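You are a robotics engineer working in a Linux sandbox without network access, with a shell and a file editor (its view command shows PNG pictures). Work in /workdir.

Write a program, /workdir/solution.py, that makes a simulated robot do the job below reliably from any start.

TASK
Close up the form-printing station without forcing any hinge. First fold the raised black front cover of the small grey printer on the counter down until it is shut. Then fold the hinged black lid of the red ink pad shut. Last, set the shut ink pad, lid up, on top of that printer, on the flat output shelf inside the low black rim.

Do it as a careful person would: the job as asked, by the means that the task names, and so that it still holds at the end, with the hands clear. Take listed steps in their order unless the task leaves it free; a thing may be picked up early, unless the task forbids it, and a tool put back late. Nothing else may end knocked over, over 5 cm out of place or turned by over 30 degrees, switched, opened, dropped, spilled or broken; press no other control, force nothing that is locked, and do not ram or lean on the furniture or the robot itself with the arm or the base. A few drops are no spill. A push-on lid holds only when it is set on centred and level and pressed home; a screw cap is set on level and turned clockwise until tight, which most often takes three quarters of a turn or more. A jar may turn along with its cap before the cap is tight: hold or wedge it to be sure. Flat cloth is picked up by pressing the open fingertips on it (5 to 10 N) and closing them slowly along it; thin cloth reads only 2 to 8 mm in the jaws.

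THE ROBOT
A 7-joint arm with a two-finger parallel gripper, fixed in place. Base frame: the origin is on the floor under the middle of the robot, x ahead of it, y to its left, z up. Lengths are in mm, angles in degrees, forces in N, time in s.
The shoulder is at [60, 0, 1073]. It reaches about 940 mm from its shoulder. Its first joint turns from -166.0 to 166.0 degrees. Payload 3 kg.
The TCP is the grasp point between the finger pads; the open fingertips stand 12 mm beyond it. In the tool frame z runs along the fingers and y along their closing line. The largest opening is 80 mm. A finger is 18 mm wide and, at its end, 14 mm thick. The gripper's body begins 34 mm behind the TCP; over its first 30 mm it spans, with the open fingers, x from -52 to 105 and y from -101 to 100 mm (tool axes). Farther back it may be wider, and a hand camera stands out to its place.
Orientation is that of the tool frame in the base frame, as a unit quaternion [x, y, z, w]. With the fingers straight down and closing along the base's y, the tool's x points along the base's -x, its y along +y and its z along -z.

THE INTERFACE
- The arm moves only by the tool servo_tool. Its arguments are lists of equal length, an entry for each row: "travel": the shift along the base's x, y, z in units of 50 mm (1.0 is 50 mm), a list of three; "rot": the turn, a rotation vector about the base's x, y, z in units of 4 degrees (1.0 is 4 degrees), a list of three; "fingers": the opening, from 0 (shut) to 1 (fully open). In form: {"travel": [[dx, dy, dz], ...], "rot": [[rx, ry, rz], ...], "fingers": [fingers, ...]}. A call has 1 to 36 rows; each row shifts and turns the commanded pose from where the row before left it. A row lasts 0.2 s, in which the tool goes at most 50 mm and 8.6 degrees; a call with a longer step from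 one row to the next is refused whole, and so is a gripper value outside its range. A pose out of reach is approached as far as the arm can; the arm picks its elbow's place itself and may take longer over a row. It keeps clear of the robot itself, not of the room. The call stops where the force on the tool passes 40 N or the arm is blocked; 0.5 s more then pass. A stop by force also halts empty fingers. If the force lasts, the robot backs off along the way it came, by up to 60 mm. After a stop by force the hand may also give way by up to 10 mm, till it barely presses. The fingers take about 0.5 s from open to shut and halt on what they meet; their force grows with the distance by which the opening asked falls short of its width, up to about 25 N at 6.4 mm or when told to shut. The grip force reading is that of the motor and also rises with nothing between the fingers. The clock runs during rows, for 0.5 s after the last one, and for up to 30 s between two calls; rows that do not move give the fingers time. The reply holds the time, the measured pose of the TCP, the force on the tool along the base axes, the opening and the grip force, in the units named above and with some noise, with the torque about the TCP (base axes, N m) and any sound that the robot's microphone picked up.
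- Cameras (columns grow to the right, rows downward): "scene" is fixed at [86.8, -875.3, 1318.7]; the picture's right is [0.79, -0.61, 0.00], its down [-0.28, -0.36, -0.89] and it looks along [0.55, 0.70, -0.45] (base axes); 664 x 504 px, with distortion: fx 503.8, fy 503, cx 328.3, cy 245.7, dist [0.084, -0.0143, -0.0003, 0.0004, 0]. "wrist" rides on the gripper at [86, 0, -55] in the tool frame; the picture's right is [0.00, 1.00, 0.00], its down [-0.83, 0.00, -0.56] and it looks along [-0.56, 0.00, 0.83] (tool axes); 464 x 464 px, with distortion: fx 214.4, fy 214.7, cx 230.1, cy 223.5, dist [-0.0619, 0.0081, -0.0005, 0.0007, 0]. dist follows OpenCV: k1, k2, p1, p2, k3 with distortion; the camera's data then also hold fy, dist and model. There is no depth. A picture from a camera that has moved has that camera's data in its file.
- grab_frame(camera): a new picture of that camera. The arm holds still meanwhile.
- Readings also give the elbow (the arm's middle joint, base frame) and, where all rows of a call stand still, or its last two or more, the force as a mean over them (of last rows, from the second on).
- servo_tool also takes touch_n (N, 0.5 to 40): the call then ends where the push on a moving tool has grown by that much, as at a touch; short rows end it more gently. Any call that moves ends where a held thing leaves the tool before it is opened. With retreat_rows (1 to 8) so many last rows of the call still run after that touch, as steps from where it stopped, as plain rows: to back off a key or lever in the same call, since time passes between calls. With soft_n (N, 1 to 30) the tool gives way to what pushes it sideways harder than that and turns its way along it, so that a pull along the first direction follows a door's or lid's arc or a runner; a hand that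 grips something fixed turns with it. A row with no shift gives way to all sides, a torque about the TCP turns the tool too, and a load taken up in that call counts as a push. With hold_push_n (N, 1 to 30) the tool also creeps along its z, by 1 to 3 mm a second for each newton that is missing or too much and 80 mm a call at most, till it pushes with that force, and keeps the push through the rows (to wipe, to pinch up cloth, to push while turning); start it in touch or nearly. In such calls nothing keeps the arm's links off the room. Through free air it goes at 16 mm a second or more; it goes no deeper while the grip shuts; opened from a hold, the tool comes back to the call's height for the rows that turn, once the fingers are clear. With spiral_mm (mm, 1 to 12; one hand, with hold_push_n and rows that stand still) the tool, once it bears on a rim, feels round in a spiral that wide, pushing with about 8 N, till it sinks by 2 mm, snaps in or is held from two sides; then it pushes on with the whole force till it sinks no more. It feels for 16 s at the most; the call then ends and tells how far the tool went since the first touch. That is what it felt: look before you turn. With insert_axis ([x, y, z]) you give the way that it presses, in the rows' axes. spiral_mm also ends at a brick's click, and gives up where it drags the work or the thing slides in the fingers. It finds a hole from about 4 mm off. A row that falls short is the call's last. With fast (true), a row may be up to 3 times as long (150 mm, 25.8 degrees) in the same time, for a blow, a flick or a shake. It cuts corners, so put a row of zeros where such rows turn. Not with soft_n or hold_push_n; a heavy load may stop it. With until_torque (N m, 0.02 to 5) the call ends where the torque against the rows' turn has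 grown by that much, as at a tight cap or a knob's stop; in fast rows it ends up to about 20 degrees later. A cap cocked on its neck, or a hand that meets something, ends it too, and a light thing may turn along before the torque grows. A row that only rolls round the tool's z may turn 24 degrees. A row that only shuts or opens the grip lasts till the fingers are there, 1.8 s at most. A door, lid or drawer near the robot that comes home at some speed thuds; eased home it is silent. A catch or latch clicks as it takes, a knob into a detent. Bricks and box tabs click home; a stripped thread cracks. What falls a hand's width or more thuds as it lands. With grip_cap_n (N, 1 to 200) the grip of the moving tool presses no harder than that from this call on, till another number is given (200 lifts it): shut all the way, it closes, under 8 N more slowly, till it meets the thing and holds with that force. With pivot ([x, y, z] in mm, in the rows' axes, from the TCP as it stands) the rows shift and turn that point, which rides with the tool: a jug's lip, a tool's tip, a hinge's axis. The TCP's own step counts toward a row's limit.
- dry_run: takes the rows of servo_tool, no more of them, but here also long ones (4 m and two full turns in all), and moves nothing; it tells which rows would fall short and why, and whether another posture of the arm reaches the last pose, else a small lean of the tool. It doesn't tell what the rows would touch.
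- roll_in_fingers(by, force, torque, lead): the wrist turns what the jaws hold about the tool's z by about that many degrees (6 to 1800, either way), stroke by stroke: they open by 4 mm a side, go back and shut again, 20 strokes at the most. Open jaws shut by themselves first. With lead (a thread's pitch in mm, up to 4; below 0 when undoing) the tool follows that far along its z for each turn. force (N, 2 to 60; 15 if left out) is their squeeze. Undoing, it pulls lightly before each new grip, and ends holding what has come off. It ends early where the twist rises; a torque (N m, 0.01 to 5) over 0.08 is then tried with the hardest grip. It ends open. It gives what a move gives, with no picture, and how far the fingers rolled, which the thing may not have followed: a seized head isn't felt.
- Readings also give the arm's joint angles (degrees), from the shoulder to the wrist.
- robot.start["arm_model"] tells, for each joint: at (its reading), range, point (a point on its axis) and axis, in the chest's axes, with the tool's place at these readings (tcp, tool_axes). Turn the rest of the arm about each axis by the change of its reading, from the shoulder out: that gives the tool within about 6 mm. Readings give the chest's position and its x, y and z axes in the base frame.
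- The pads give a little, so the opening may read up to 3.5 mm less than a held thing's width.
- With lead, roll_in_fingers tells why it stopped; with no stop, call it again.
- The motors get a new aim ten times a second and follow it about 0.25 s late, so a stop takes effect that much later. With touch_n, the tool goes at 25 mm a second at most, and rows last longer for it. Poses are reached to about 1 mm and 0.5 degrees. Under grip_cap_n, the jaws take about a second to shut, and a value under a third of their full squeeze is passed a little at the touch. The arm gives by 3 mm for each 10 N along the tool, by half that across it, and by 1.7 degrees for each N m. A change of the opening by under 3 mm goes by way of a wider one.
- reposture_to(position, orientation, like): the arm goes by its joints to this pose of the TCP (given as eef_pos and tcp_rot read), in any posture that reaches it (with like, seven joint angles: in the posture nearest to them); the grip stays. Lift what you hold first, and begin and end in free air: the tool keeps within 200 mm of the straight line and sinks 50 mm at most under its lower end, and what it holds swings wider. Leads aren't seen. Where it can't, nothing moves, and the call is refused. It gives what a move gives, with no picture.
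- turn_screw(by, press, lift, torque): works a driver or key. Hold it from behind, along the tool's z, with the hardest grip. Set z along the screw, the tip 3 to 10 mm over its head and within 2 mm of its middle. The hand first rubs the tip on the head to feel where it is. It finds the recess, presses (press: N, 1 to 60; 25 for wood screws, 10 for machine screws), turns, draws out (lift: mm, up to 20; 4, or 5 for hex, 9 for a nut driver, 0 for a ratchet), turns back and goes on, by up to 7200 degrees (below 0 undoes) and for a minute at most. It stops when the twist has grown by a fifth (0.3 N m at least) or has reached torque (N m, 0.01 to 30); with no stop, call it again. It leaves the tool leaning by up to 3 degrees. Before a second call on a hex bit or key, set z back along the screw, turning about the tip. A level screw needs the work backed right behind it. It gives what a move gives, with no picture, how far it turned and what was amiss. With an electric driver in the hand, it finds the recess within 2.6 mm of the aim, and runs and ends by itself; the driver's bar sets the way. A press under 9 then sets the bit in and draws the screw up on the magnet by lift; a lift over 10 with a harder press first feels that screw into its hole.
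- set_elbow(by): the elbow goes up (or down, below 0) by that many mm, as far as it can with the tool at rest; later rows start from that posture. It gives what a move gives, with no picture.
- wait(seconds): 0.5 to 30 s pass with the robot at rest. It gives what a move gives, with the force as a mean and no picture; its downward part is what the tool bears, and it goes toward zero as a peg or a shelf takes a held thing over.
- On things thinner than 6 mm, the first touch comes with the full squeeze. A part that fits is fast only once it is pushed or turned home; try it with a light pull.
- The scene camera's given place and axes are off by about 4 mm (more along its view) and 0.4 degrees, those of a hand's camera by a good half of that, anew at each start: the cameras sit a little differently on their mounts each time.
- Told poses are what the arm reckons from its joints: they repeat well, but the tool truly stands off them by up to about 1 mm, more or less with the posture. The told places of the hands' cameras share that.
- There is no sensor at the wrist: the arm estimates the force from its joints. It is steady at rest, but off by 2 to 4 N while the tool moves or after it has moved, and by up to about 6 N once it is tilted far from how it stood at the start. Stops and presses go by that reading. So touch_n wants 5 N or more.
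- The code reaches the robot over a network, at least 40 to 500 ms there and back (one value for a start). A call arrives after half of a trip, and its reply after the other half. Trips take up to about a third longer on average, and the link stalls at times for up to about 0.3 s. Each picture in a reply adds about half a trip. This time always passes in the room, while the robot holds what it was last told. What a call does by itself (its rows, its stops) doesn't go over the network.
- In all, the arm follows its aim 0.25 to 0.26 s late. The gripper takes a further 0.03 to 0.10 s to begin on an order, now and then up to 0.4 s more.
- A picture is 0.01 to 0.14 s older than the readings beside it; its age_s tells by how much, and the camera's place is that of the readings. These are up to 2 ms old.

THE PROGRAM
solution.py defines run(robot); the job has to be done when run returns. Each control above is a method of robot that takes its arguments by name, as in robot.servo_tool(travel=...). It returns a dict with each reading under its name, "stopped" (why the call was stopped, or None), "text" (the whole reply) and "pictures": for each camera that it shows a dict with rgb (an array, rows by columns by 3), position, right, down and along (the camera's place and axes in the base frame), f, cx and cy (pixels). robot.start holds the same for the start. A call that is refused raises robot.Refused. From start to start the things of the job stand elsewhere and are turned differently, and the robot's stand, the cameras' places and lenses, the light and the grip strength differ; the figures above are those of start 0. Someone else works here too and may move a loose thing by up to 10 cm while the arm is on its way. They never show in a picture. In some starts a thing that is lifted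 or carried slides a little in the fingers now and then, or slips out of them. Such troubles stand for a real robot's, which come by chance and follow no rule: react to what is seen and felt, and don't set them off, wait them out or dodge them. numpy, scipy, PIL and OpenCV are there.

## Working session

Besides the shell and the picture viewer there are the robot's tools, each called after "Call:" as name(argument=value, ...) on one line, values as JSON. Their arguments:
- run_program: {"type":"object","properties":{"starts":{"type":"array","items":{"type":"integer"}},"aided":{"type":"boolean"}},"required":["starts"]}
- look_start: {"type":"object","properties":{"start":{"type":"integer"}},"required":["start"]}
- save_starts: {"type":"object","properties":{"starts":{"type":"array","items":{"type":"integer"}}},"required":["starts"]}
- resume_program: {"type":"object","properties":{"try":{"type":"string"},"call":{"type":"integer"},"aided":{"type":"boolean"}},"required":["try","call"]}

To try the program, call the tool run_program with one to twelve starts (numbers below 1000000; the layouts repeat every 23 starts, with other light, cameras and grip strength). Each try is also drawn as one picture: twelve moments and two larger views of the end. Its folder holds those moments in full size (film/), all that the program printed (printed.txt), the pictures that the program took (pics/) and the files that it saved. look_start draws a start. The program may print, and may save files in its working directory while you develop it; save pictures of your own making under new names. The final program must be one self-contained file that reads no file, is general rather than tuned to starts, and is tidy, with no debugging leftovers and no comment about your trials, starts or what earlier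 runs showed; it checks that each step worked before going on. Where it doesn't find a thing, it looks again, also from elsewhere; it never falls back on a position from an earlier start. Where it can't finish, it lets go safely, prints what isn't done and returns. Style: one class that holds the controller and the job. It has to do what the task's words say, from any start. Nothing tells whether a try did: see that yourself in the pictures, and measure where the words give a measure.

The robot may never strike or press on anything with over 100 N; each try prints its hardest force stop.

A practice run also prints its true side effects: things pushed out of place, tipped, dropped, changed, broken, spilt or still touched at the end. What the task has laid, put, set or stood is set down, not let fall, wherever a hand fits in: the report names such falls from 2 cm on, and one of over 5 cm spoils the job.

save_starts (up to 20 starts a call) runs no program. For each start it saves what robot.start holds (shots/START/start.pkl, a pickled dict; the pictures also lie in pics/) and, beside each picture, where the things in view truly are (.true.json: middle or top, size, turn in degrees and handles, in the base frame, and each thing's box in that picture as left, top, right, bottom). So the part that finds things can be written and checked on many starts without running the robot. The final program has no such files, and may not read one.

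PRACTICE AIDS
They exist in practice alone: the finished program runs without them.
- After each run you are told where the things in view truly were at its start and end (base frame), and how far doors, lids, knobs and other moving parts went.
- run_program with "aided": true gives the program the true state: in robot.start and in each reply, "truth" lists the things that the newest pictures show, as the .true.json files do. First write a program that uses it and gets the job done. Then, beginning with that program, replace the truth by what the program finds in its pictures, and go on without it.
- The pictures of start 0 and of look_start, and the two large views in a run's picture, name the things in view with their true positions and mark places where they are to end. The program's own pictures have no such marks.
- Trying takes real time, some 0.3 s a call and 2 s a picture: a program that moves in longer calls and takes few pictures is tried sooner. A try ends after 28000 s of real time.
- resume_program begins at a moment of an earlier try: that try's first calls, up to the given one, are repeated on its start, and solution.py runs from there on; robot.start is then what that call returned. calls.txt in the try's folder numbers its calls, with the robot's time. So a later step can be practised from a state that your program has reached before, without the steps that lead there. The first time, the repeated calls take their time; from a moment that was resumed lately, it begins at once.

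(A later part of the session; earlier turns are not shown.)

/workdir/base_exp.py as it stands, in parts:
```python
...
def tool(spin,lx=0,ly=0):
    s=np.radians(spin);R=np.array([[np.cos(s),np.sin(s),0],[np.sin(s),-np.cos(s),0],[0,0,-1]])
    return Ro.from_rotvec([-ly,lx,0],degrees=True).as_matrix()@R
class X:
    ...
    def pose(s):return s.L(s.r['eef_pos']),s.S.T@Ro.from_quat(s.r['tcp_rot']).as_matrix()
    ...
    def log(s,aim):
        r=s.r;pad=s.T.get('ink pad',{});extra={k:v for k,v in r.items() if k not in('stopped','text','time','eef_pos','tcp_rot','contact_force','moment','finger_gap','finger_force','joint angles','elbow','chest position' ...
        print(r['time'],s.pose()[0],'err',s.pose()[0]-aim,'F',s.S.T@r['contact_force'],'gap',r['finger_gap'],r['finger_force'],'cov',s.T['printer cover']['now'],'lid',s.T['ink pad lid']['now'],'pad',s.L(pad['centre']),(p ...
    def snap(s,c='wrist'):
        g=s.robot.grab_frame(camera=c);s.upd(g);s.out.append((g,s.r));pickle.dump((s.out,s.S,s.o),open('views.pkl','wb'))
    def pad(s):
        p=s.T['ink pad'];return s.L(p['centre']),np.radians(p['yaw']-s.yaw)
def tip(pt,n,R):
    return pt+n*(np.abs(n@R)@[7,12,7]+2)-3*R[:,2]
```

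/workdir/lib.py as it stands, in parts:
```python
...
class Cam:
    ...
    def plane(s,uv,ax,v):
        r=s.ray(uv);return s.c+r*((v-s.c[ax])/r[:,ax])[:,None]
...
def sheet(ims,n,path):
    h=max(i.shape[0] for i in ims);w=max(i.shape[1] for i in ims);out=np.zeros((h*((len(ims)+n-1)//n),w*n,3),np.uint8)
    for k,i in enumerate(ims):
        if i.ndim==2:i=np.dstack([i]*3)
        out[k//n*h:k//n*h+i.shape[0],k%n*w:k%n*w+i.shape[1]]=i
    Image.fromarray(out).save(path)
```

View /workdir/runs/005_start0/film.png

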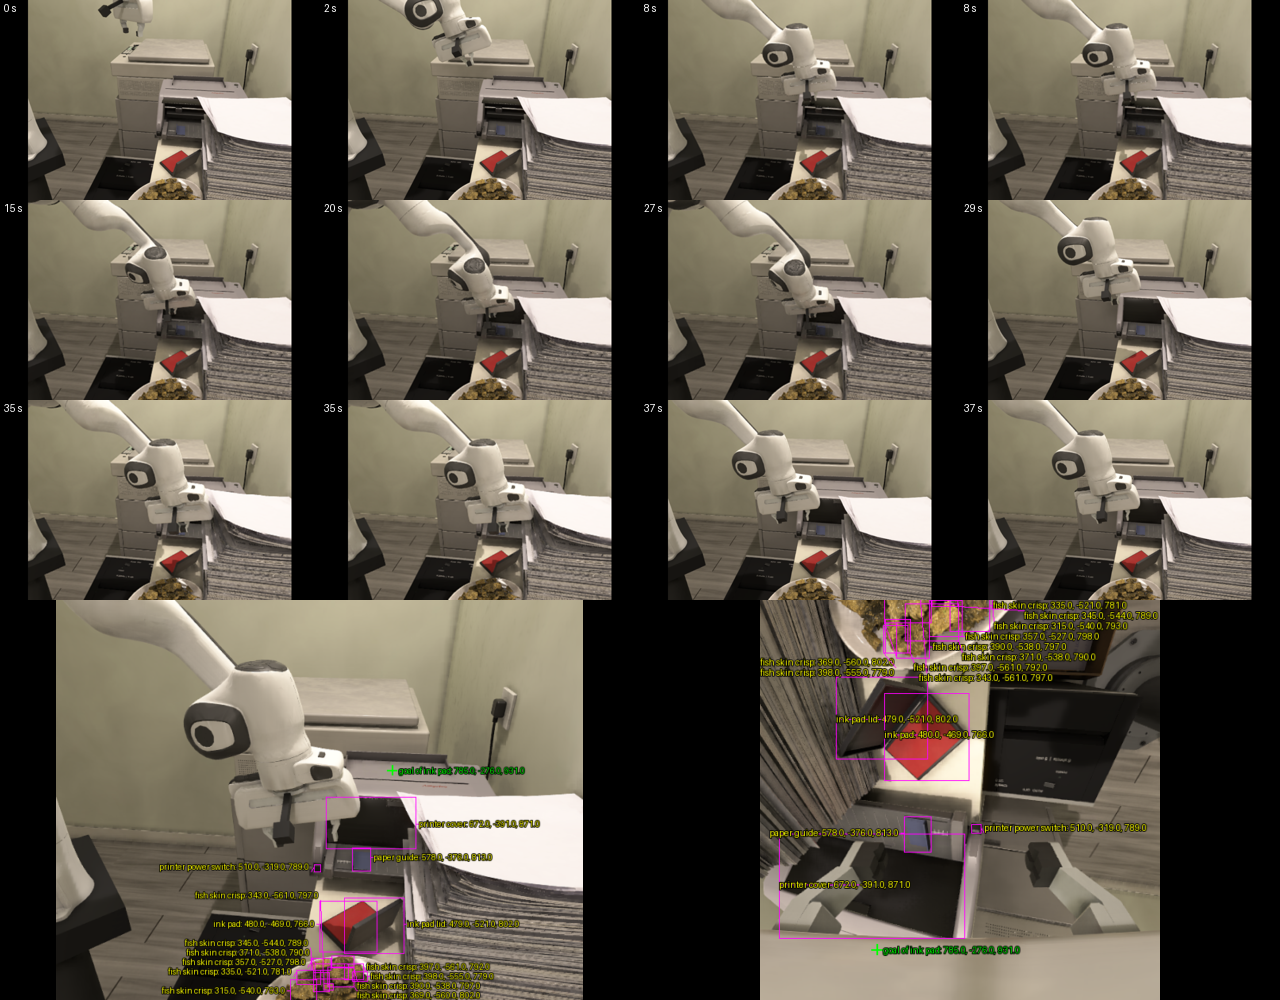

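```bash
cd /workdir; cat > kin.py <<'E'
from lib import *
from scipy.spatial.transform import Rotation as Ro
from base_exp import tool
import re
d=pickle.load(open('shots/0/start.pkl','rb'));m=d['arm_model']
_,S,o=pickle.load(open('runs/005_start0/views.pkl','rb'))
ch=np.array(d['chest position']);pt=(np.array(m['point'])+ch-o)@S;ax=np.array(m['axis'])@S;tcp=(np.array(m['tcp'])+ch-o)@S;TR=S.T@np.array(m['tool_axes']).T;at=np.array(m['at'])
def fk(q):
    R=np.eye(3);t=np.zeros(3);P=[];A=[]
    for i in range(7):
        P.append(R@pt[i]+t);A.append(R@ax[i]);Q=Ro.from_rotvec(A[-1]*(q[i]-at[i]),degrees=True).as_matrix();R=Q@R;t=Q@(t-P[-1])+P[-1]
    return R@tcp+t,R@TR,np.array(P),np.array(A)
def step(q,p,R):
    for _ in range(4):
        a,B,P,A=fk(q);J=np.r_[np.cross(A,a-P).T/300,A.T];e=np.r_[(p-a)/300,Ro.from_matrix(R@B.T).as_rotvec()]
        q=q+np.degrees(J.T@np.linalg.solve(J@J.T+1e-4*np.eye(6),e))
    return q
def go(q,p,R):
    a,B,_,_=fk(q);rv=Ro.from_matrix(R@B.T).as_rotvec()
    for t in np.linspace(0,1,15)[1:]:q=step(q,a+(np.array(p)-a)*t,Ro.from_rotvec(rv*t).as_matrix()@B)
    return q
q=at.copy()
for p,R,real in [((75,-200,1100),tool(0,0,-20),'-10 -16 -22 137 -17  40 -66'),((56,-110,977),tool(0,5,-12),'-9  13 -25 122  14  34 -88'),((50,-110,866),tool(0,25,-12),'-29   25   -5  120   57   29 -128'),((150,-170,980),tool(0,0,-12),'-15   1 -26 136  -1  31 -86'),((241,-64,898),tool(-10,0,-15),'-30   26  -20  116   23   26 -105')]:
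    q=go(q,p,R);print(q.round(),real)
a,B,P,A=fk(q);print((P-a)@B)
for s in range(23):
    d=pickle.load(open(f'shots/{s}/start.pkl','rb'));T={}
    for c in('scene','wrist'):
        for t in json.load(open(f'shots/{s}/pics/000_{c}.true.json'))['things']: T[t['name']]=t
    S=Ro.from_euler('z',T['printer output shelf']['yaw'],degrees=True).as_matrix();o=np.array(T['printer cover']['pivot']);o[2]=0
    c=Cam(d['pictures']['scene'],S,o);print(s,c.plane([[332,252]],2,850)[0],end=' ')
E
python3 kin.py
```

```text
[-10. -16. -22. 137. -16.  40. -66.] -10 -16 -22 137 -17  40 -66
[ -9.  13. -24. 122.  14.  34. -88.] -9  13 -25 122  14  34 -88
[ -27.   25.   -7.  120.   57.   30. -128.] -29   25   -5  120   57   29 -128
[-14.   1. -27. 136.  -1.  31. -86.] -15   1 -26 136  -1  31 -86
[ -28.   27.  -22.  116.   24.   25. -102.] -30   26  -20  116   23   26 -105
[[  41.8  578.1 -335.6]
 [  41.8  578.1 -335.6]
 [ -34.2  384.7 -573.7]
 [ -35.7  320.9 -521.4]
 [ -18.8   86.  -207. ]
 [ -18.8   86.  -207. ]
 [  -0.     0.  -100. ]]
0 [-109.6 -174.8  850. ] 1 [-224.9 -123.7  850. ] 2 [-129.2 -222.2  850. ] 3 [-214.  -206.4  850. ] 4 [-189.5   17.8  850. ] 5 [-244.5 -101.3  850. ] 6 [-174.5  -94.4  850. ] 7 [-255.8  176.8  850. ] 8 [-258.1 -260.5  850. ] 9 [-320.9  -47.1  850. ] 10 [-242.5 -182.6  850. ] 11 [-234.4    1.7  850. ] 12 [-257.8  -19.9  850. ] 13 [-320.3  122.4  850. ] 14 [-239.3 -246.2  850. ] 15 [-193.5 -202.4  850. ] 16 [-217.4 -316.6  850. ] 17 [665.7 589.5 850. ] 18 [-160.6 -209.2  850. ] 19 [-356.5 -104.1  850. ] 20 [-286.5   26.6  850. ] 21 [-150.8 -226.5  850. ] 22 [-169.6 -204.8  850. ] 
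```

```bash
cd /workdir; cat base_exp.py > solution.py; cat >> solution.py <<'E'
def run(robot):
    x=X(robot)
    x.go(((230,-200,1000),tool(-96,0,0)),f=0)
    x.snap()
    c,yw=x.pad();u=np.array([np.cos(yw),np.sin(yw),0]);b=np.array([-np.sin(yw),np.cos(yw),0]);h=c+37*b;h[2]=768
    R=tool(-96,0,0)
    def lid(a,r=58):
        t=np.radians(a);d=-b*np.cos(t)+np.array([0,0,np.sin(t)]);n=b*np.sin(t)+np.array([0,0,np.cos(t)])
        return tip(h+d*r+n*6,n,R),R
    p,R=lid(115);x.go((p+[0,0,50],R));x.snap();x.go((p,R),v=10,touch_n=6)
    for a in (106,102,95,85,70,55,40,25,15,10,6,4,2,0,-2,-4,-6):
        x.go(lid(a),v=6,hold=2,touch_n=7)
        if x.r['stopped']:break
    p,R=x.pose();x.go((p+[0,0,40],R));x.snap();x.go(((220,-100,900),R),f=1);x.snap();x.snap('scene')
    c,yw=x.pad()
    x.go((c+[0,0,30],R),f=.6,hold=2);x.go((c+[0,0,15],R),v=2,touch_n=5,hold=2)
    p,R=x.pose();x.go((p+[0,0,-1],R),hold=3)
    p,R=x.pose();x.go((p+[0,20,0],R),v=4,hold=2)
    p,R=x.pose();x.go((p+[0,-20,0],R),v=4,hold=2,hold_push_n=7)
    p,R=x.pose();x.go((p,tool(-76)),w=2,hold=2,hold_push_n=7)
    p,R=x.pose();x.go((p,tool(-96)),w=2,hold=2,hold_push_n=7)
    p,R=x.pose();x.go((p+[0,0,40],R),f=1);x.snap()
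    x.go(((227,-140,900),R))
    c,yw=x.pad();R=tool(np.degrees(yw)-180);x.go((c+[0,0,100],R));x.snap()
    x.go((c+[0,0,40],R));x.snap();x.go((c+[0,0,9],R),v=4,touch_n=6);x.snap()
    x.go(x.pose(),f=0,hold=4);x.snap();x.go((c+[0,0,60],R),v=10,hold=3);x.snap();x.snap('scene')
    x.go((c+[0,0,5],R),v=4,touch_n=6,hold=2);x.go(x.pose(),f=1,hold=3);x.go((c+[0,0,100],R))
E
```

```text
(no output)
```

Call:
run_program(starts=[5], aided=true)

```text
start 5: the program ran to its end; ended at 66 s after 49 calls; force stops 0; side effects: none; picture: runs/006_start5/film.png
truly, at the start (base frame, mm): printer cover middle [793.0, -270.0, 937.0], turned to 80.0 degrees (shut 0.0, open 135.0); ink pad lid middle [548.0, -263.0, 802.0], turned to 105.1 degrees (shut 0.0, open 178.0); ink pad middle [581.0, -303.0, 766.0], turned 39.0 degrees; printer output shelf top [926.0, -134.0, 931.0], turned -135.0 degrees; fish skin crisp middle [422.0, -382.0, 784.0], turned 171.0 degrees; fish skin crisp middle [457.0, -398.0, 793.0], turned 117.0 degrees; wrapped sweet middle [372.0, -470.0, 788.0], turned -177.0 degrees; fish skin crisp middle [433.0, -382.0, 781.0], turned 178.0 degrees; fish skin crisp middle [458.0, -449.0, 799.0], turned 121.0 degrees; wrapped sweet middle [354.0, -468.0, 779.0], turned 143.0 degrees; wrapped sweet middle [406.0, -493.0, 794.0], turned 116.0 degrees; fish skin crisp middle [448.0, -412.0, 784.0], turned 133.0 degrees; fish skin crisp middle [492.0, -436.0, 803.0], turned 162.0 degrees; fish skin crisp middle [499.0, -385.0, 798.0], turned 162.0 degrees; wrapped sweet middle [377.0, -507.0, 792.0], turned -147.0 degrees; wrapped sweet middle [374.0, -487.0, 783.0], turned 171.0 degrees
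truly, at the end (base frame, mm): printer cover middle [793.0, -270.0, 937.0], turned to 80.0 degrees (shut 0.0, open 135.0); ink pad lid middle [587.0, -311.0, 774.0], turned to -0.0 degrees (shut 0.0, open 178.0); ink pad middle [587.0, -311.0, 766.0], turned 36.0 degrees; fish skin crisp middle [532.0, -396.0, 797.0], turned 160.0 degrees; fish skin crisp middle [499.0, -385.0, 798.0], turned 162.0 degrees; fish skin crisp middle [512.0, -397.0, 790.0], turned 153.0 degrees; fish skin crisp middle [538.0, -419.0, 792.0], turned 166.0 degrees; fish skin crisp middle [539.0, -414.0, 779.0], turned 136.0 degrees; fish skin crisp middle [510.0, -418.0, 802.0], turned 143.0 degrees; fish skin crisp middle [476.0, -379.0, 781.0], turned 174.0 degrees; fish skin crisp middle [486.0, -403.0, 789.0], turned 143.0 degrees; fish skin crisp middle [506.0, -410.0, 774.0], turned 149.0 degrees; fish skin crisp middle [502.0, -421.0, 790.0], turned 151.0 degrees; fish skin crisp middle [568.0, -443.0, 775.0], turned 95.0 degrees; fish skin crisp middle [472.0, -386.0, 774.0], turned 146.0 degrees; fish skin crisp middle [542.0, -447.0, 782.0], turned 145.0 degrees
truly, parts that move: printer cover turns from 0 (shut) to 135 (open) degrees: 80 at the start, 80 to 80 on the way, 80 at the end; ink pad lid turns from 0 (shut) to 178 (open) degrees: 105.1 at the start, -0 to 105.1 on the way, -0 at the end; paper guide slides from 0 (shut) to 34 (open) mm: 0 at the start, 0 to 0 on the way, 0 at the end; printer power switch turns from -12 (shut) to 12 (open) degrees: -12 at the start, -12 to -12 on the way, -12 at the end
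6.25]}
42.8 [ 227.1 -116.3  788.7] err [-0.  -0.3 -0.1] F [ 1.9 -1.3  7.5] gap 48.1 0.1 cov 80.0 lid -0.0 pad [ 228.4 -111.   766. ] -180.0 0 q [-12  38 -18 112  20  33 -13]  {'mean force': [-2.35, -0.21, 6.52]}
45.8 [ 227.6 -116.2  788.7] err [0.6 0.1 0. ] F [ 1.  -0.3  5.4] gap 48.1 0.2 cov 80.0 lid -0.0 pad [ 229.8 -115.3  766. ] 171.0 0 q [ -9  39 -22 112  24  34   4]  {'mean force': [-1.11, -0.59, 6.0]}
46.8 [ 227.5 -117.2  826.5] err [-0.1 -1.  -2.2] F [ 1.  -0.4  0.4] gap 79.9 0.1 cov 80.0 lid -0.0 pad [ 229.8 -115.3  766. ] 171.0 0 q [ -7  34 -24 113  22  37   6]  
48.1 [ 226.8 -139.5  899.8] err [-0.2  0.5 -0.2] F [ 0.8 -0.3  0.3] gap 79.9 0.0 cov 80.0 lid -0.0 pad [ 229.8 -115.3  766. ] 171.0 0 q [ -2  23 -28 118  16  43  10]  
51.3 [ 229.7 -114.8  866.1] err [-0.1  0.4  0.1] F [0.8 0.6 1.8] gap 79.9 0.1 cov 80.0 lid -0.0 pad [ 229.8 -115.3  766. ] 171.0 0 q [-20  27 -11 114   8  40 -72]  
52.4 [ 229.2 -114.7  805.9] err [-0.6  0.6 -0.1] F [ 1.1 -0.8  0.3] gap 79.9 0.1 cov 80.0 lid -0.0 pad [ 229.8 -115.3  766. ] 171.0 0 q [-21  34  -9 112  10  34 -73]  
54.8 [ 230.  -115.8  775.1] err [ 0.2 -0.5  0.1] F [ 0.4 -0.   1.4] gap 79.9 0.1 cov 80.0 lid -0.0 pad [ 229.8 -115.3  766. ] 171.0 0 q [-22  38  -8 112  10  31 -74]  
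56.7 [ 230.2 -115.7  775. ] err [ 0.2  0.1 -0.1] F [0.  0.3 1.3] gap 71.6 40.3 cov 80.0 lid -0.0 pad [ 229.8 -115.3  766. ] 171.0 0 q [-22  38  -8 112  10  31 -74]  {'mean force': [0.09, -0.26, 1.23]}
59.2 [ 229.3 -115.3  825.3] err [-0.5 -0.1 -0.7] F [ 0.6 -0.  -1.7] gap 71.6 39.8 cov 80.0 lid -0.0 pad [ 228.4 -115.3  816. ] 171.0 0 q [-20  32 -11 114  10  35 -73]  {'mean force': [-0.34, -0.66, -1.54]}
63.1 [ 228.8 -115.   775.3] err [-1.   0.3  4.3] F [ 0.6 -0.1  2.5] gap 71.6 40.1 cov 80.0 lid 0.0 pad [ 228.4 -115.3  766. ] 171.0 0 q [-21  38 -10 112  12  31 -74] stopped in row 15: the force on the tool changed by as much as was asked; the commanded pose now lies on the row's line, as far along as the tool got {'stopped in row 15': "the force on the tool changed by as much as was asked; the commanded pose now lies on the row's line, as far along as the tool got"}
64.5 [ 228.9 -115.   775.3] err [ 0.1 -0.1  0. ] F [ 0.4 -0.1  2.1] gap 79.9 0.0 cov 80.0 lid -0.0 pad [ 228.4 -115.3  766. ] 171.0 0 q [-21  38 -10 112  12  31 -74]  {'mean force': [-0.43, -0.22, 2.26]}
65.7 [ 229.7 -116.4  865.8] err [-0.1 -1.1 -0.2] F [ 0.1 -0.3  1.3] gap 79.9 0.0 cov 80.0 lid -0.0 pad [ 228.4 -115.3  766. ] 171.0 0 q [-19  27 -12 114   8  39 -72]
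```

```bash
cd /workdir; sed 's/cov 80.0//; s/q \[[^]]*\]//; s/stopped in row.*tool got {/STOP {/; s/gap 0.0 [0-9.]*//' runs/006_start5/printed.txt | cut -c1-190 | head -29; python3 - <<'E'
from lib import *
out,S,o=pickle.load(open('runs/006_start5/views.pkl','rb'))
sheet([g['pictures'][list(g['pictures'])[0]]['rgb'][:464,-464:] for g,r in out],4,'v/a.png')
E
```

```text
2.2 [ 230.  -199.7 1000.3] err [-0.   0.3  0.3] F [0.7 0.4 1.9]   lid 105.1 pad [ 227.  -125.2  766. ] 174.0 0   
3.8 [ 219.  -201.7  866.1] err [ 0.1  0.2 -0.2] F [-0.  -0.7  0.1]   lid 105.1 pad [ 227.  -125.2  766. ] 174.0 0   
6.7 [ 219.1 -201.7  816.3] err [0.2 0.2 0. ] F [ 0.8 -0.8  0.5]   lid 105.1 pad [ 227.  -125.2  766. ] 174.0 0   
8.1 [ 219.5 -194.3  822.1] err [-0.3 -0.5 -0.1] F [-0.5  0.2  1.3]   lid 102.4 pad [ 227.7 -124.5  766. ] 174.0 0   {'mean force': [0.26, -0.05, 1.21]}
9.3 [ 220.4 -189.4  823.6] err [ 0.2  0.4 -0.7] F [0.3 0.6 1.9]   lid 98.6 pad [ 227.7 -124.5  766. ] 174.0 0   {'mean force': [-0.05, -0.44, 1.89]}
10.7 [ 220.9 -182.6  828.2] err [-0.1 -0.2  0.8] F [ 0.4 -0.9  2.1]   lid 93.5 pad [ 227.7 -124.5  766. ] 174.0 0   {'mean force': [-0.95, 0.36, 2.21]}
12.2 [ 221.8 -172.5  829.8] err [-0.2 -0.1 -0.3] F [ 0.6 -0.2  1.6]   lid 86.0 pad [ 227.7 -123.   766. ] 174.0 0   {'mean force': [-0.75, -0.03, 2.02]}
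13.8 [ 223.6 -158.1  831.1] err [ 0.1 -0.  -0.2] F [-0.4 -1.7  1.8]   lid 72.8 pad [ 227.7 -120.2  766. ] 174.0 0   {'mean force': [-0.72, 1.32, 1.64]}
15.3 [ 225.3 -143.1  828.5] err [ 0.2  0.2 -0.2] F [ 0.4 -1.1  1.2]   lid 56.1 pad [ 227.7 -120.2  766. ] 174.0 0   {'mean force': [-1.14, 0.3, 1.37]}
17.0 [ 226.2 -129.5  822.1] err [-0.4 -0.3  0.1] F [-0.6 -1.   1. ]   lid 41.0 pad [ 228.4 -119.5  766. ] 174.0 0   {'mean force': [-0.36, 0.75, 1.11]}
18.6 [ 227.7 -117.2  811.3] err [-0.2 -0.3  0.1] F [ 0.8 -1.3  1.5]   lid 24.7 pad [ 227.7 -118.8  766. ] 174.0 0   {'mean force': [-1.34, 0.54, 1.61]}
20.1 [ 228.4 -109.9  802.7] err [-0.1  0.6  0.7] F [ 0.5 -2.1  2.2]   lid 13.6 pad [ 228.4 -118.1  766. ] 174.0 0   {'mean force': [-1.61, 0.9, 2.32]}
21.5 [ 228.5 -108.   796.4] err [-0.3 -0.1 -0.5] F [ 0.3 -2.   2.4]   lid 7.7 pad [ 228.4 -118.1  766. ] 174.0 0   {'mean force': [-1.61, 1.3, 2.3]}
22.7 [ 229.2 -106.4  792.8] err [ 0.2 -0.2  0.1] F [ 1.2 -0.8  2.8]   lid 3.8 pad [ 228.4 -118.1  766. ] 174.0 0   {'mean force': [-1.42, 0.28, 2.37]}
23.9 [ 229.  -105.1  790.3] err [-0.1  0.4 -0.2] F [ 1.8 -0.8  1.3]   lid 1.4 pad [ 228.4 -118.1  766. ] 174.0 0   {'mean force': [-1.63, -0.46, 1.69]}
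25.2 [ 229.5 -104.6  788.6] err [0.3 0.3 0.3] F [ 0.8 -1.5  2.3]   lid -0.0 pad [ 228.4 -118.1  766. ] 174.0 0   {'mean force': [-1.86, 0.2, 2.01]}
26.4 [ 229.3 -104.3  788.5] err [ 0.1 -0.   2.5] F [ 1.4 -3.3  7.6]   lid -0.0 pad [ 228.4 -118.1  766. ] 174.0 0   {'mean force': [-3.29, 1.37, 7.54]}
27.6 [ 229.2 -103.8  788.6] err [ 0.  -0.   4.4] F [ 1.8 -1.1  2.2]   lid -0.0 pad [ 227.7 -117.4  766. ] 174.0 0  STOP {'mean force': [-4.81, 2.67, 14.5], 'stopped in row 3': "the force on 
28.6 [ 228.7 -103.4  828. ] err [-0.5  0.4 -0.6] F [1.1 1.8 0.8]   lid -0.0 pad [ 227.7 -117.4  766. ] 174.0 0   
29.9 [ 220.7 -100.3  899.6] err [ 0.7 -0.3 -0.4] F [ 1.1 -0.4  0.5] gap 79.9 0.0  lid -0.0 pad [ 227.7 -117.4  766. ] 174.0 0   
32.0 [ 227.2 -117.5  796.9] err [-0.5 -0.1  0.9] F [1.5 0.1 0.9] gap 48.1 0.1  lid -0.0 pad [ 227.7 -117.4  766. ] 174.0 0   {'mean force': [-1.51, -0.93, 0.63]}
33.8 [ 226.6 -116.8  788.9] err [-1.1  0.6  7.9] F [ 1.3 -0.4  2.7] gap 48.1 0.0  lid -0.0 pad [ 227.7 -117.4  766. ] 174.0 0  STOP {'stopped in row 6': "the force on the tool changed by as 
35.2 [ 227.1 -116.8  788.8] err [ 0.6 -0.   0.9] F [ 0.5 -1.6  5.4] gap 48.1 0.1  lid -0.0 pad [ 228.4 -116.7  766. ] 174.0 0   {'mean force': [-1.09, 0.78, 5.1]}
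37.4 [227.1 -96.6 788.9] err [-0.   0.2  0.1] F [ 0.6 -2.8  4.9] gap 48.1 0.1  lid -0.0 pad [228.4 -98.3 766. ] 174.0 0   {'mean force': [-2.44, 1.48, 4.98]}
39.6 [ 227.1 -116.   788.8] err [-0.1  0.6 -0.1] F [0.5 0.4 6.3] gap 48.1 0.4  lid -0.0 pad [ 228.4 -116.7  766. ] 173.0 0   {'mean force': [-0.13, -0.53, 6.25]}
42.8 [ 227.1 -116.3  788.7] err [-0.  -0.3 -0.1] F [ 1.9 -1.3  7.5] gap 48.1 0.1  lid -0.0 pad [ 228.4 -111.   766. ] -180.0 0   {'mean force': [-2.35, -0.21, 6.52]}
45.8 [ 227.6 -116.2  788.7] err [0.6 0.1 0. ] F [ 1.  -0.3  5.4] gap 48.1 0.2  lid -0.0 pad [ 229.8 -115.3  766. ] 171.0 0   {'mean force': [-1.11, -0.59, 6.0]}
46.8 [ 227.5 -117.2  826.5] err [-0.1 -1.  -2.2] F [ 1.  -0.4  0.4] gap 79.9 0.1  lid -0.0 pad [ 229.8 -115.3  766. ] 171.0 0   
48.1 [ 226.8 -139.5  899.8] err [-0.2  0.5 -0.2] F [ 0.8 -0.3  0.3] gap 79.9 0.0  lid -0.0 pad [ 229.8 -115.3  766. ] 171.0 0   
```

View /workdir/v/a.png

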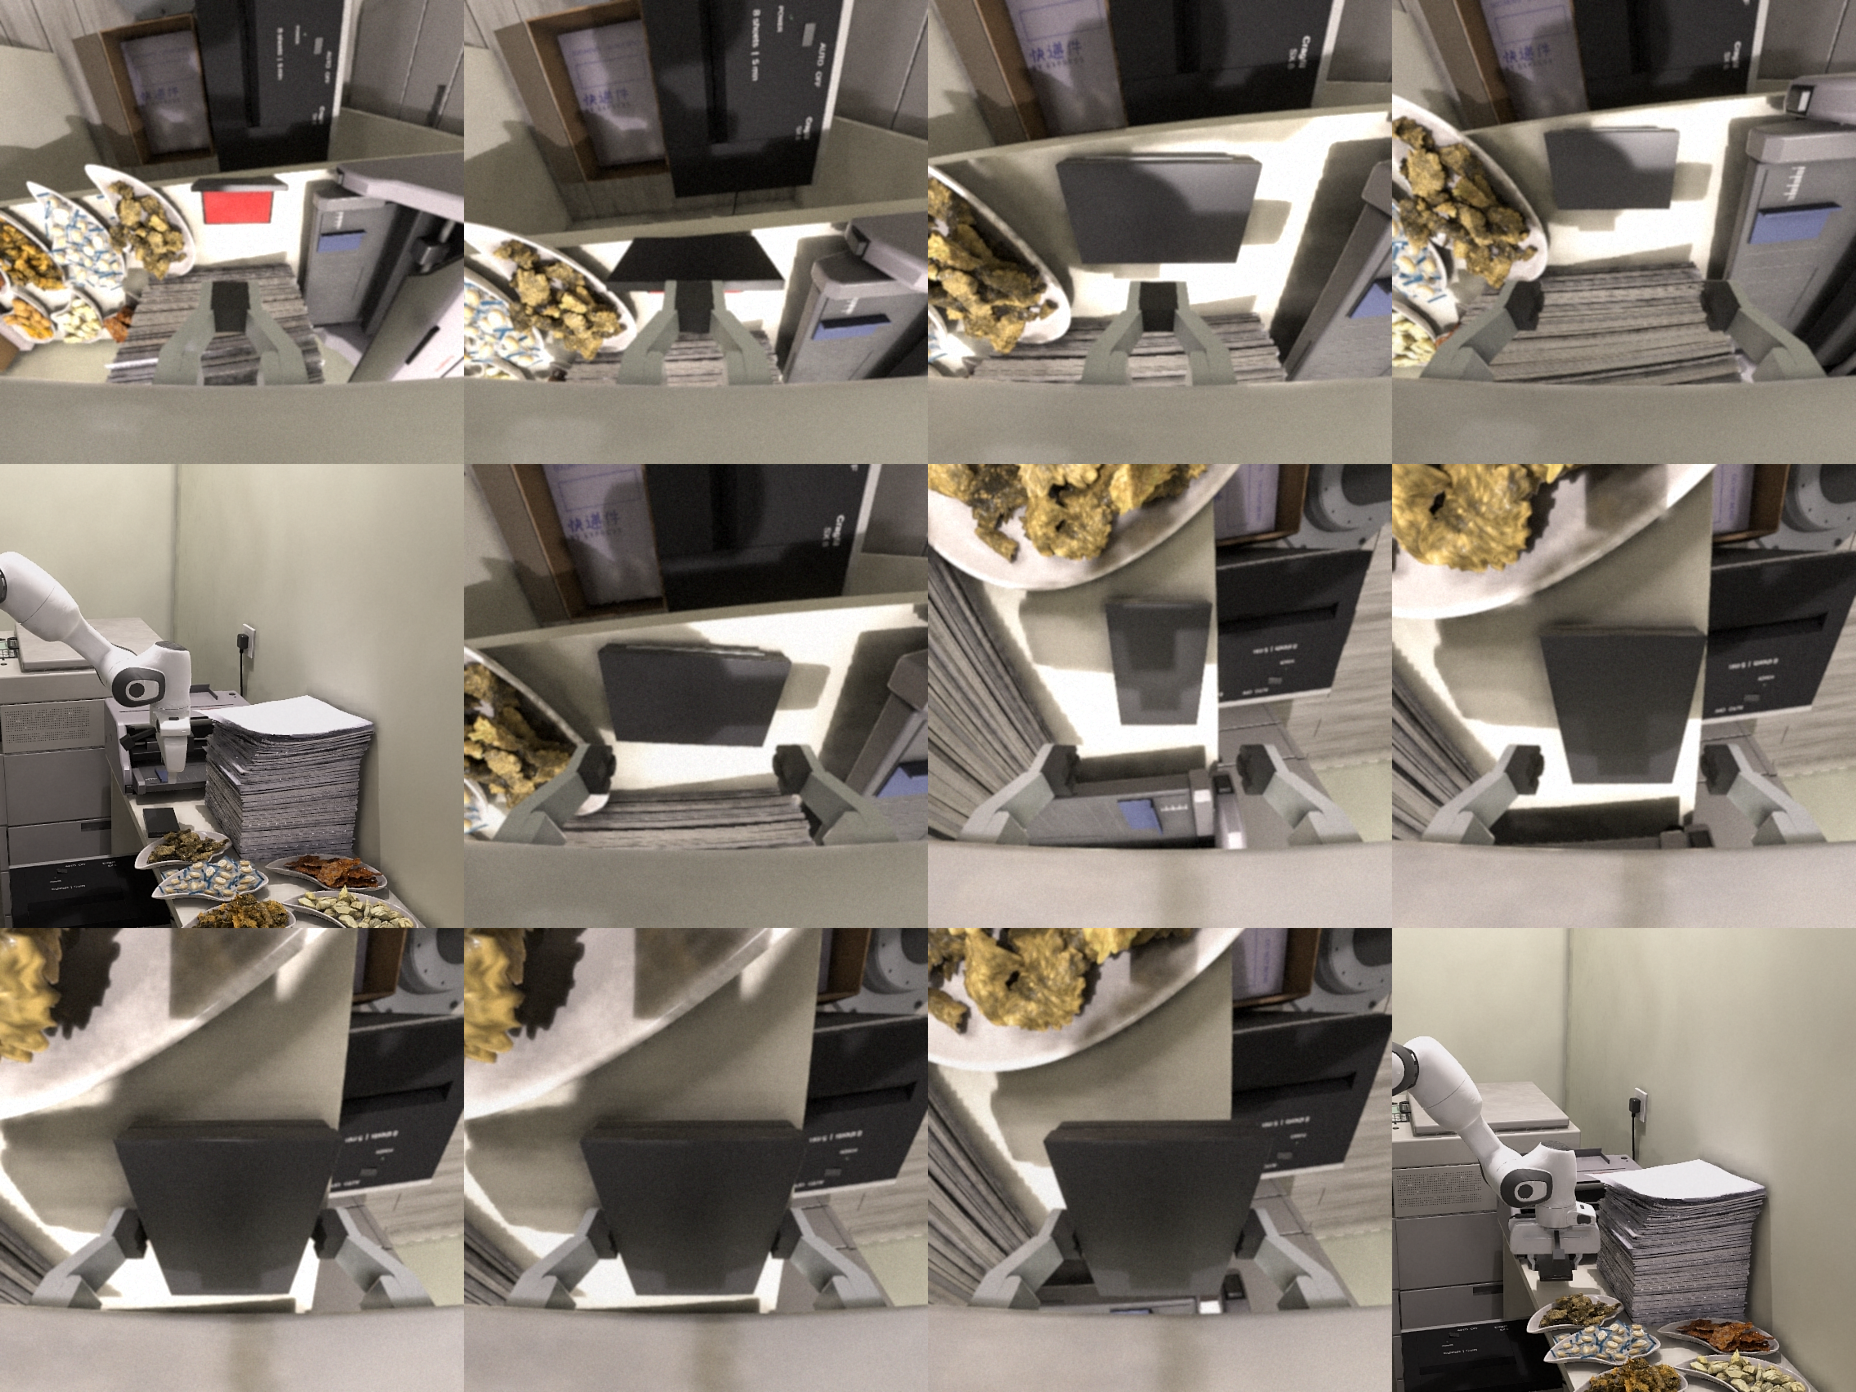

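```bash
cd /workdir; cat > sol.py <<'E'
"""Close up the form-printing station: shut the printer's cover, shut the ink pad, shelve the pad.

Lengths are in mm and angles in degrees. Once the printer has been found, all geometry is in the
station frame: its origin is on the floor under the middle of the cover's hinge, x points out of
the printer's front, y away from the counter's edge, z up. A pose is (position, rotation matrix)
and a box is (middle, rotation matrix, half sizes).
"""
import itertools

import cv2
import numpy as np
from scipy.ndimage import map_coordinates
from scipy.spatial.transform import Rotation

UP = np.array([0.0, 0.0, 1.0])
COUNTER_Z, COUNTER_EDGE, SHELF_Z = 760.0, -166.0, 931.0
SHELF = ((-190, -118), (-82, 118))
PAD_HALF = np.array([55.0, 36.0, 8.3])
FELT_HALF = np.array([51.0, 32.0, 0.2])

# Dark marks on the printer's top, as opposite corners: the paper slot and the shelf's rim.
MARKS = [((-77.5, -154, 930.8), (-72.5, 154, 931)), ((-191, -123.5, 931), (-115, -120.5, 943)),
         ((-191, 120.5, 931), (-115, 123.5, 943)), ((-194, -123.5, 931), (-191, 123.5, 955))]
# What the fingertips work on: the counter and the printer's body.
SURFACES = [((-260, -168, 700), (1500, 260, 760)), ((-196, -178, 760), (-8, 200, 931))]
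# What nothing may touch: paper tray, printer's cheek, paper stack, its top sheets, dishes, copier, wall.
OBSTACLES = [((0, -150, 783), (121, 175, 820)), ((0, -179, 760), (84, -151, 832)),
             ((133, 3, 760), (416, 240, 1055)), ((120, -26, 980), (280, 240, 1030)),
             ((311, -115, 760), (440, 10, 788)), ((322, -150, 760), (440, 10, 792)),
             ((340, -220, 760), (440, 10, 800)), ((331, -115, 760), (440, 10, 813)),
             ((346, -185, 760), (1500, 260, 815)), ((-950, -480, 0), (-295, 260, 1035)),
             ((-1000, 245, 0), (1500, 300, 2000))]
# The hand in the tool frame: body, upper body, connectors, side box, camera stalk, camera.
HAND = [((-23, -101, -62), (23, 101, -34)), ((-31, -102, -108), (31, 102, -62)),
        ((-36, -95, -150), (36, 95, -108)), ((-52, -21, -90), (-25, 21, -45)),
        ((31, -5, -97), (78, 5, -68)), ((76, -14, -81), (108, 14, -47))]
# One finger in the tool frame, with y counted outward from its pad: tip, middle and root.
FINGER = [((-8.5, 0, -10), (8.5, 13.5, 12)), ((-9.5, 2, -22), (9.5, 21, -10)), ((-11, 8, -34), (11, 27, -22))]


class Unfinished(Exception):
    pass


class StationCloser:
    def __init__(self, robot):
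        self.robot = robot
        self.reading = robot.start
        self.origin, self.axes = np.zeros(3), np.eye(3)
        self.camera_shift = 0.0

    # ---------------------------------------------------------------- geometry

    @staticmethod
    def turn(axis, angle):
        return Rotation.from_rotvec(np.asarray(axis, float) * angle, degrees=True).as_matrix()

    @staticmethod
    def box(low, high):
        low, high = np.array(low, float), np.array(high, float)
        return (low + high) / 2, np.eye(3), (high - low) / 2

    @staticmethod
    def placed(boxes, position, rotation):
        return [(position + rotation @ middle, rotation @ axes, half) for middle, axes, half in boxes]

    def finger_boxes(self, gap):
        boxes = [self.box(*corners) for corners in FINGER]
        return [((middle + [0, gap / 2, 0]) * [1, side, 1], axes, half)
                for middle, axes, half in boxes for side in (-1, 1)]

    def flap_box(self, flap, angle):
        return self.placed([flap["panel"]], flap["hinge"], flap["axes"] @ self.turn([0, -1, 0], angle))[0]

    def cover(self):
        return dict(hinge=np.array([0, 0, 921.0]), axes=self.turn([0, 1, 0], 62.4),
                    panel=self.box((3, -149, -1), (104, 149, 3)))

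    def lid(self, pad):
        axes = self.turn(UP, pad["yaw"])
        return dict(hinge=pad["foot"] + axes @ [0, 37, 8], axes=axes @ self.turn(UP, -90),
                    panel=self.box((1, -55, 3), (73, 55, 8.6)))

    def pad_boxes(self, pad):
        base = (pad["foot"] + [0, 0, 5.5], self.turn(UP, pad["yaw"]), np.array([*PAD_HALF[:2], 5.5]))
        if pad["angle"] == 0:
            return [(pad["foot"] + UP * PAD_HALF[2], base[1], PAD_HALF)]
        return [base, self.flap_box(self.lid(pad), pad["angle"])]

    def pose(self):
        return (self.axes.T @ (np.array(self.reading["eef_pos"]) - self.origin),
                self.axes.T @ Rotation.from_quat(self.reading["tcp_rot"]).as_matrix())

    # ---------------------------------------------------------------- pictures

    def view(self, picture):
        """A picture with its camera's place, the hand's outline and its light and red channels."""
        rgb = cv2.GaussianBlur(picture["rgb"].astype(np.float32), (0, 0), 0.6)
        position, rotation = self.pose()
        hand = self.finger_boxes(self.reading["finger_gap"]) + [self.box(*HAND[0])]
        hand = [(middle, axes, half + 2) for middle, axes, half in hand]
        return dict(picture, hand=self.placed(hand, position, rotation),
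                    place=self.axes.T @ (picture["position"] - self.origin) + rotation[:, 1] * self.camera_shift,
                    axes=np.array([picture["right"], picture["down"], picture["along"]]) @ self.axes,
                    light=np.log(rgb[..., 1] + 40),
                    red=2 * np.clip(rgb[..., 0] - 1.3 * rgb[..., 1:].max(-1), 0, None) / (rgb[..., 0] + 30))

    @staticmethod
    def project(view, points):
        seen = (points - view["place"]) @ view["axes"].T
        x, y = np.moveaxis(seen[..., :2] / np.maximum(seen[..., 2:], 1e-3), -1, 0).clip(-2, 2)
        k1, k2, p1, p2, k3 = view["dist"]
        r = x * x + y * y
        scale = 1 + r * (k1 + r * (k2 + r * k3))
        return np.stack([view["cx"] + view["f"] * (x * scale + 2 * p1 * x * y + p2 * (r + 2 * x * x)),
                         view["cy"] + view["fy"] * (y * scale + 2 * p2 * x * y + p1 * (r + 2 * y * y))], -1)

    @staticmethod
    def sample(image, pixels):
        return map_coordinates(image, [pixels[..., 1], pixels[..., 0]], order=1, mode="nearest")

    def visible(self, view, points, screens=()):
        """Which points are in the picture and hidden neither by the hand nor by the given boxes."""
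        pixels = self.project(view, points)
        seen = ((pixels > 2) & (pixels < np.array(view["light"].shape[::-1]) - 3)).all(-1)
        for middle, axes, half in [*view["hand"], *screens]:
            eye, ray = (view["place"] - middle) @ axes, (points - view["place"]) @ axes + 1e-9
            ends = np.stack([(-half - eye) / ray, (half - eye) / ray])
            enters, leaves = ends.min(0).max(-1), ends.max(0).min(-1)
            seen &= (enters > leaves) | (leaves < 0) | (enters > 1)
        return seen

    def match(self, view, channel, centre, radius, template, step, yaws, method):
        """Slide and turn a top-view template over a level plane: (score, position, yaw), best first."""
        steps = np.arange(-(radius // step), radius // step + 1) * step
        grid = centre + np.stack([*np.meshgrid(steps, steps), np.zeros((len(steps),) * 2)], -1)
        seen = self.visible(view, grid)
        if not seen.any():
            return []
        plane = self.sample(view[channel], self.project(view, grid))
        plane[~seen] = np.median(plane[seen])
        middle = (len(steps) - 1) / 2
        found = []
        for yaw in yaws:
            warp = cv2.getRotationMatrix2D((middle, middle), float(yaw), 1)
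            turned = cv2.warpAffine(plane, warp, plane.shape, borderValue=float(plane.mean()))
            _, score, _, corner = cv2.minMaxLoc(cv2.matchTemplate(turned, template, method))
            offset = (corner + (np.array(template.shape[::-1]) - 1) / 2 - middle) * step
            found.append((score, centre + self.turn(UP, yaw) @ [*offset, 0], float(yaw)))
        return sorted(found, key=lambda entry: -entry[0])

    def outline(self, view, boxes, screens=(), spacing=6):
        """Visible points on the boxes' joint silhouette, with the outward direction in the picture."""
        points, normals = [], []
        for index, (middle, axes, half) in enumerate(boxes):
            eye = (view["place"] - middle) @ axes
            others = [*boxes[:index], *boxes[index + 1:], *screens]
            for k, a, b in itertools.product(range(3), (-1, 1), (-1, 1)):
                i, j = (k + 1) % 3, (k + 2) % 3
                if (a * eye[i] > half[i]) == (b * eye[j] > half[j]) or half[k] < 2:
                    continue
                count = int(np.clip(2 * half[k] / spacing, 2, 18))
                along = ((np.arange(count) + 0.5) * 2 / count - 1) * half[k]
                edge = middle + a * half[i] * axes[:, i] + b * half[j] * axes[:, j] + np.outer(along, axes[:, k])
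                out = np.cross(axes[:, k], edge[0] - view["place"])
                out *= np.sign(out @ (edge[0] - middle)) / np.linalg.norm(out)
                beyond = edge + 2.5 * out
                edge = edge[self.visible(view, view["place"] + 1.2 * (beyond - view["place"]), others)]
                pixels = self.project(view, edge)
                normal = (self.project(view, edge + axes[:, k]) - pixels)[:, ::-1] * [1, -1]
                normal *= np.sign((normal * (self.project(view, edge + out) - pixels)).sum(-1))[:, None]
                points.append(edge)
                normals.append(normal / np.linalg.norm(normal, axis=1, keepdims=True))
        return np.concatenate(points), np.concatenate(normals)

    def contrast(self, view, channel, points, normals, reach):
        """How much darker, or redder, the picture is just inside the outline than just outside."""
        pixels = self.project(view, points)
        step = self.sample(view[channel], pixels + reach * normals) - self.sample(view[channel], pixels - reach * normals)
        return step if channel == "light" else -step

    def align(self, view, outlines, pivot, span, turn_span):
        """Shift and turn outlines about a pivot onto the picture's edges: (shift, turn, share that fits)."""
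        count = sum(len(points) for _, points, _ in outlines)
        if count < 12:
            return np.zeros(3), 0.0, 0.0
        moves = np.array(list(itertools.product(np.linspace(-1, 1, 7), repeat=3))) * [span, span, turn_span]
        pixel = np.linalg.norm(pivot - view["place"]) / view["f"]
        best = np.zeros(3)
        for scale in (1, 0.5, 0.25, 0.1, 0.04):
            trials = best + moves * scale
            turns = self.turn(trials[:, 2:] * UP, 1)
            shifts = pivot + trials * [1, 1, 0]
            reach = max(1.2, 0.3 * span * scale / pixel)
            steps = np.hstack([
                self.contrast(view, channel, (points - pivot) @ turns.transpose(0, 2, 1) + shifts[:, None], normals, reach)
                for channel, points, normals in outlines])
            index = np.tanh(steps / 0.5).sum(1).argmax()
            best = trials[index]
        return best * [1, 1, 0], best[2], float((steps[index] > 0.1).mean())

    # ---------------------------------------------------------------- finding things

    def fit_printer(self, view, origin, yaw, span):
        """Refine a guess at the station frame: (share of the marks that fits, origin, yaw)."""
        for span in (span, 5):
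            axes = self.turn(UP, yaw)
            marks = self.placed([self.box(*corners) for corners in MARKS], origin, axes)
            pivot = origin + axes @ [-100, 0, SHELF_Z]
            shift, turn, share = self.align(view, [("light", *self.outline(view, marks))], pivot, span, span / 4)
            yaw += turn
            origin = pivot + shift - self.turn(UP, yaw) @ [-100, 0, SHELF_Z]
        return share, origin, yaw

    def spot_printer(self, view):
        """Search a whole picture for the printer's light top, its dark slot and rim and the dark front."""
        step = 4
        x, y = np.meshgrid(np.arange(-200, 81, step), np.arange(-160, 161, step))
        template = np.where((x > 0) & (abs(y) < 150), 0.2, 1.0)
        template[(abs(x + 76) < 3) & (abs(y) < 154)] = -0.5
        template[(abs(abs(y) - 124) < 5) & (x < -115) | (x < -190) & (abs(y) < 124)] = 0.2
        template = cv2.GaussianBlur(template.astype(np.float32), (0, 0), 0.8)
        fits = []
        for yaw_range in ():
            pass
        found = self.match(view, "light", UP * SHELF_Z, 1150, template, step, range(0, 360, 3), cv2.TM_CCOEFF_NORMED)
        for score, middle, yaw in found[:4]:
            origin = middle - self.turn(UP, yaw) @ [-60, 0, SHELF_Z]
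            fits.append((*self.fit_printer(view, origin, yaw, 12), score))
        return max(fits, key=lambda fit: fit[0])
E
cat > t_pr.py <<'E'
from lib import *
import sol,os,time,types
def truth(s):
    T={}
    for c in('scene','wrist'):
        for t in json.load(open(f'shots/{s}/pics/000_{c}.true.json'))['things']: T[t['name']]=t
    o=np.array(T['printer cover']['pivot']);o[2]=0
    return o,T['printer output shelf']['yaw'],T
if __name__=='__main__':
  for s in sorted(map(int,os.listdir('shots'))):
    d=pickle.load(open(f'shots/{s}/start.pkl','rb'));o,yaw,T=truth(s)
    J=sol.StationCloser(types.SimpleNamespace(start=d));row=f'{s:3d}'
    for c in('scene','wrist'):
        t=time.time();f=J.spot_printer(J.view(d['pictures'][c]))
        row+=f' | {c} share {f[0]:.2f} ncc {f[3]:.2f} err {str((f[1]-o)@J.turn(sol.UP,yaw))[:24]:24s} {(f[2]-yaw+180)%360-180:6.1f} {time.time()-t:.1f}s'
    print(row,flush=True)
E
python3 t_pr.py
```

```text
  0 | scene share 0.00 ncc 0.80 err [-588.8 -283.4    0. ]      0.3 1.4s | wrist share 0.85 ncc 0.90 err [ 2.6 -4.2  0. ]            0.1 1.3s
  1 | scene share 0.00 ncc 0.79 err [ 214.9 -685.3    0. ]    105.0 1.2s | wrist share 0.89 ncc 0.88 err [1.9 3.2 0. ]              -0.2 1.4s
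  2 | scene share 0.00 ncc 0.82 err [-556.5 -314.1   -0. ]     -5.0 1.3s | wrist share 0.00 ncc 0.78 err [ -37.2 -857.2    0. ]    123.0 1.3s
  3 | scene share 0.12 ncc 0.77 err [-300.9    6.8    0. ]      0.7 2.2s | wrist share 1.00 ncc 0.83 err [-7.5  2.2  0. ]            0.1 2.1s
  4 | scene share 0.99 ncc 0.76 err [-3.3 -1.5 -0. ]           -0.1 2.1s | wrist share 0.00 ncc 0.83 err [-2.1 -8.4  0. ]            0.0 1.4s
  5 | scene share 0.00 ncc 0.77 err [332.1 334.5   0. ]      -118.0 1.9s | wrist share 0.04 ncc 0.78 err [137.1 114.3   0. ]       -50.3 2.2s
  6 | scene share 0.00 ncc 0.77 err [ 1470.2 -1590.8     0.     6.0 1.6s | wrist share 0.94 ncc 0.81 err [-2.7 -0.4  0. ]           -0.1 2.1s
  7 | scene share 0.48 ncc 0.80 err [-540.4 -194.6    0. ]    178.7 1.8s | wrist share 0.70 ncc 0.80 err [-2.7 -6.9  0. ]           -0.1 1.8s
  8 | scene share 0.45 ncc 0.78 err [-610.4  -84.2    0. ]    179.7 1.6s | wrist share 0.16 ncc 0.63 err [-196.8  -54.4    0. ]    179.2 1.5s
  9 | scene share 0.49 ncc 0.78 err [-553.9 -219.5    0. ]    179.0 1.7s | wrist share 1.00 ncc 0.69 err [ -3.7 -13.1   0. ]         0.2 1.3s
 10 | scene share 0.00 ncc 0.81 err [-735.1  -60.3    0. ]     -1.8 2.2s | wrist share 0.85 ncc 0.90 err [-1.5 -4.9  0. ]            0.1 2.0s
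 11 | scene share 0.03 ncc 0.77 err [126.9 277.4   0. ]       -47.5 1.6s | wrist share 1.00 ncc 0.87 err [ 3.7 -7.7  0. ]           -0.3 1.7s
 12 | scene share 0.73 ncc 0.77 err [ 20.4 -12.8   0. ]         0.2 1.4s | wrist share 0.00 ncc 0.78 err [731.1 175.8   0. ]       -17.3 2.1s
 13 | scene share 0.31 ncc 0.78 err [-583.9 -160.6    0. ]   -173.7 2.2s | wrist share 0.80 ncc 0.86 err [-2.8 -9.5  0. ]            0.2 1.8s
 14 | scene share 0.00 ncc 0.80 err [  20.8 -383.6    0. ]    109.4 1.7s | wrist share 0.12 ncc 0.76 err [ 960.7 -409.6    0. ]    -74.7 2.1s
 15 | scene share 0.48 ncc 0.77 err [-595.  -303.2    0. ]    178.4 1.9s | wrist share 0.00 ncc 0.77 err [ 151.3 -373.4    0. ]     45.0 1.5s
 16 | scene share 0.00 ncc 0.81 err [ -428.9 -1502.1     0.   141.0 2.0s | wrist share 0.12 ncc 0.78 err [365.9 161.3   0. ]       -69.3 1.9s
 17 | scene share 0.00 ncc 0.81 err [613.6 266.1   0. ]       138.7 1.7s | wrist share 0.00 ncc 0.80 err [-165.9 -895.5    0. ]    123.0 1.9s
 18 | scene share 0.00 ncc 0.78 err [  64.1 -706.8    0. ]    117.0 1.6s | wrist share 1.00 ncc 0.79 err [ 2.3 -6.2  0. ]           -0.3 1.9s
 19 | scene share 0.00 ncc 0.77 err [1703.4 -507.8    0. ]     51.0 1.9s | wrist share 0.05 ncc 0.70 err [-190.1 -311.     0. ]      0.3 1.6s
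 20 | scene share 0.21 ncc 0.80 err [-346.3   39.8    0. ]     -2.6 2.3s | wrist share 0.00 ncc 0.77 err [307.2 210.9   0. ]       -12.0 1.9s
 21 | scene share 0.00 ncc 0.80 err [-588.7  -48.8    0. ]     -8.0 1.7s | wrist share 0.97 ncc 0.87 err [ 1.5 -0.   0. ]           -0.3 2.2s
 22 | scene share 0.00 ncc 0.80 err [-589.4  -62.1    0. ]     -0.2 2.3s | wrist share 0.86 ncc 0.81 err [ 1.  -5.9  0. ]            0.2 2.1s
 23 | scene share 0.00 ncc 0.80 err [490.9 159.    0. ]       -93.5 2.0s | wrist share 0.11 ncc 0.76 err [185.  108.8   0. ]       -74.0 2.3s
 24 | scene share 0.00 ncc 0.82 err [-367.1 -510.6    0. ]    109.4 2.0s | wrist share 0.95 ncc 0.79 err [ 5.3 -2.9  0. ]            0.0 1.7s
 25 | scene share 0.01 ncc 0.80 err [-746.2  -78.4    0. ]    179.8 2.1s | wrist share 0.00 ncc 0.79 err [ -55.  -859.2    0. ]    123.0 2.1s
 46 | scene share 0.00 ncc 0.80 err [-573.1 -300.4    0. ]     -3.3 1.8s | wrist share 0.99 ncc 0.79 err [ 1.2 -1.2  0. ]            0.2 2.1s
 47 | scene share 0.59 ncc 0.77 err [ 35.1 -22.7   0. ]        -0.4 2.2s | wrist share 0.83 ncc 0.87 err [ 0.3 -1.   0. ]            0.2 1.8s
```

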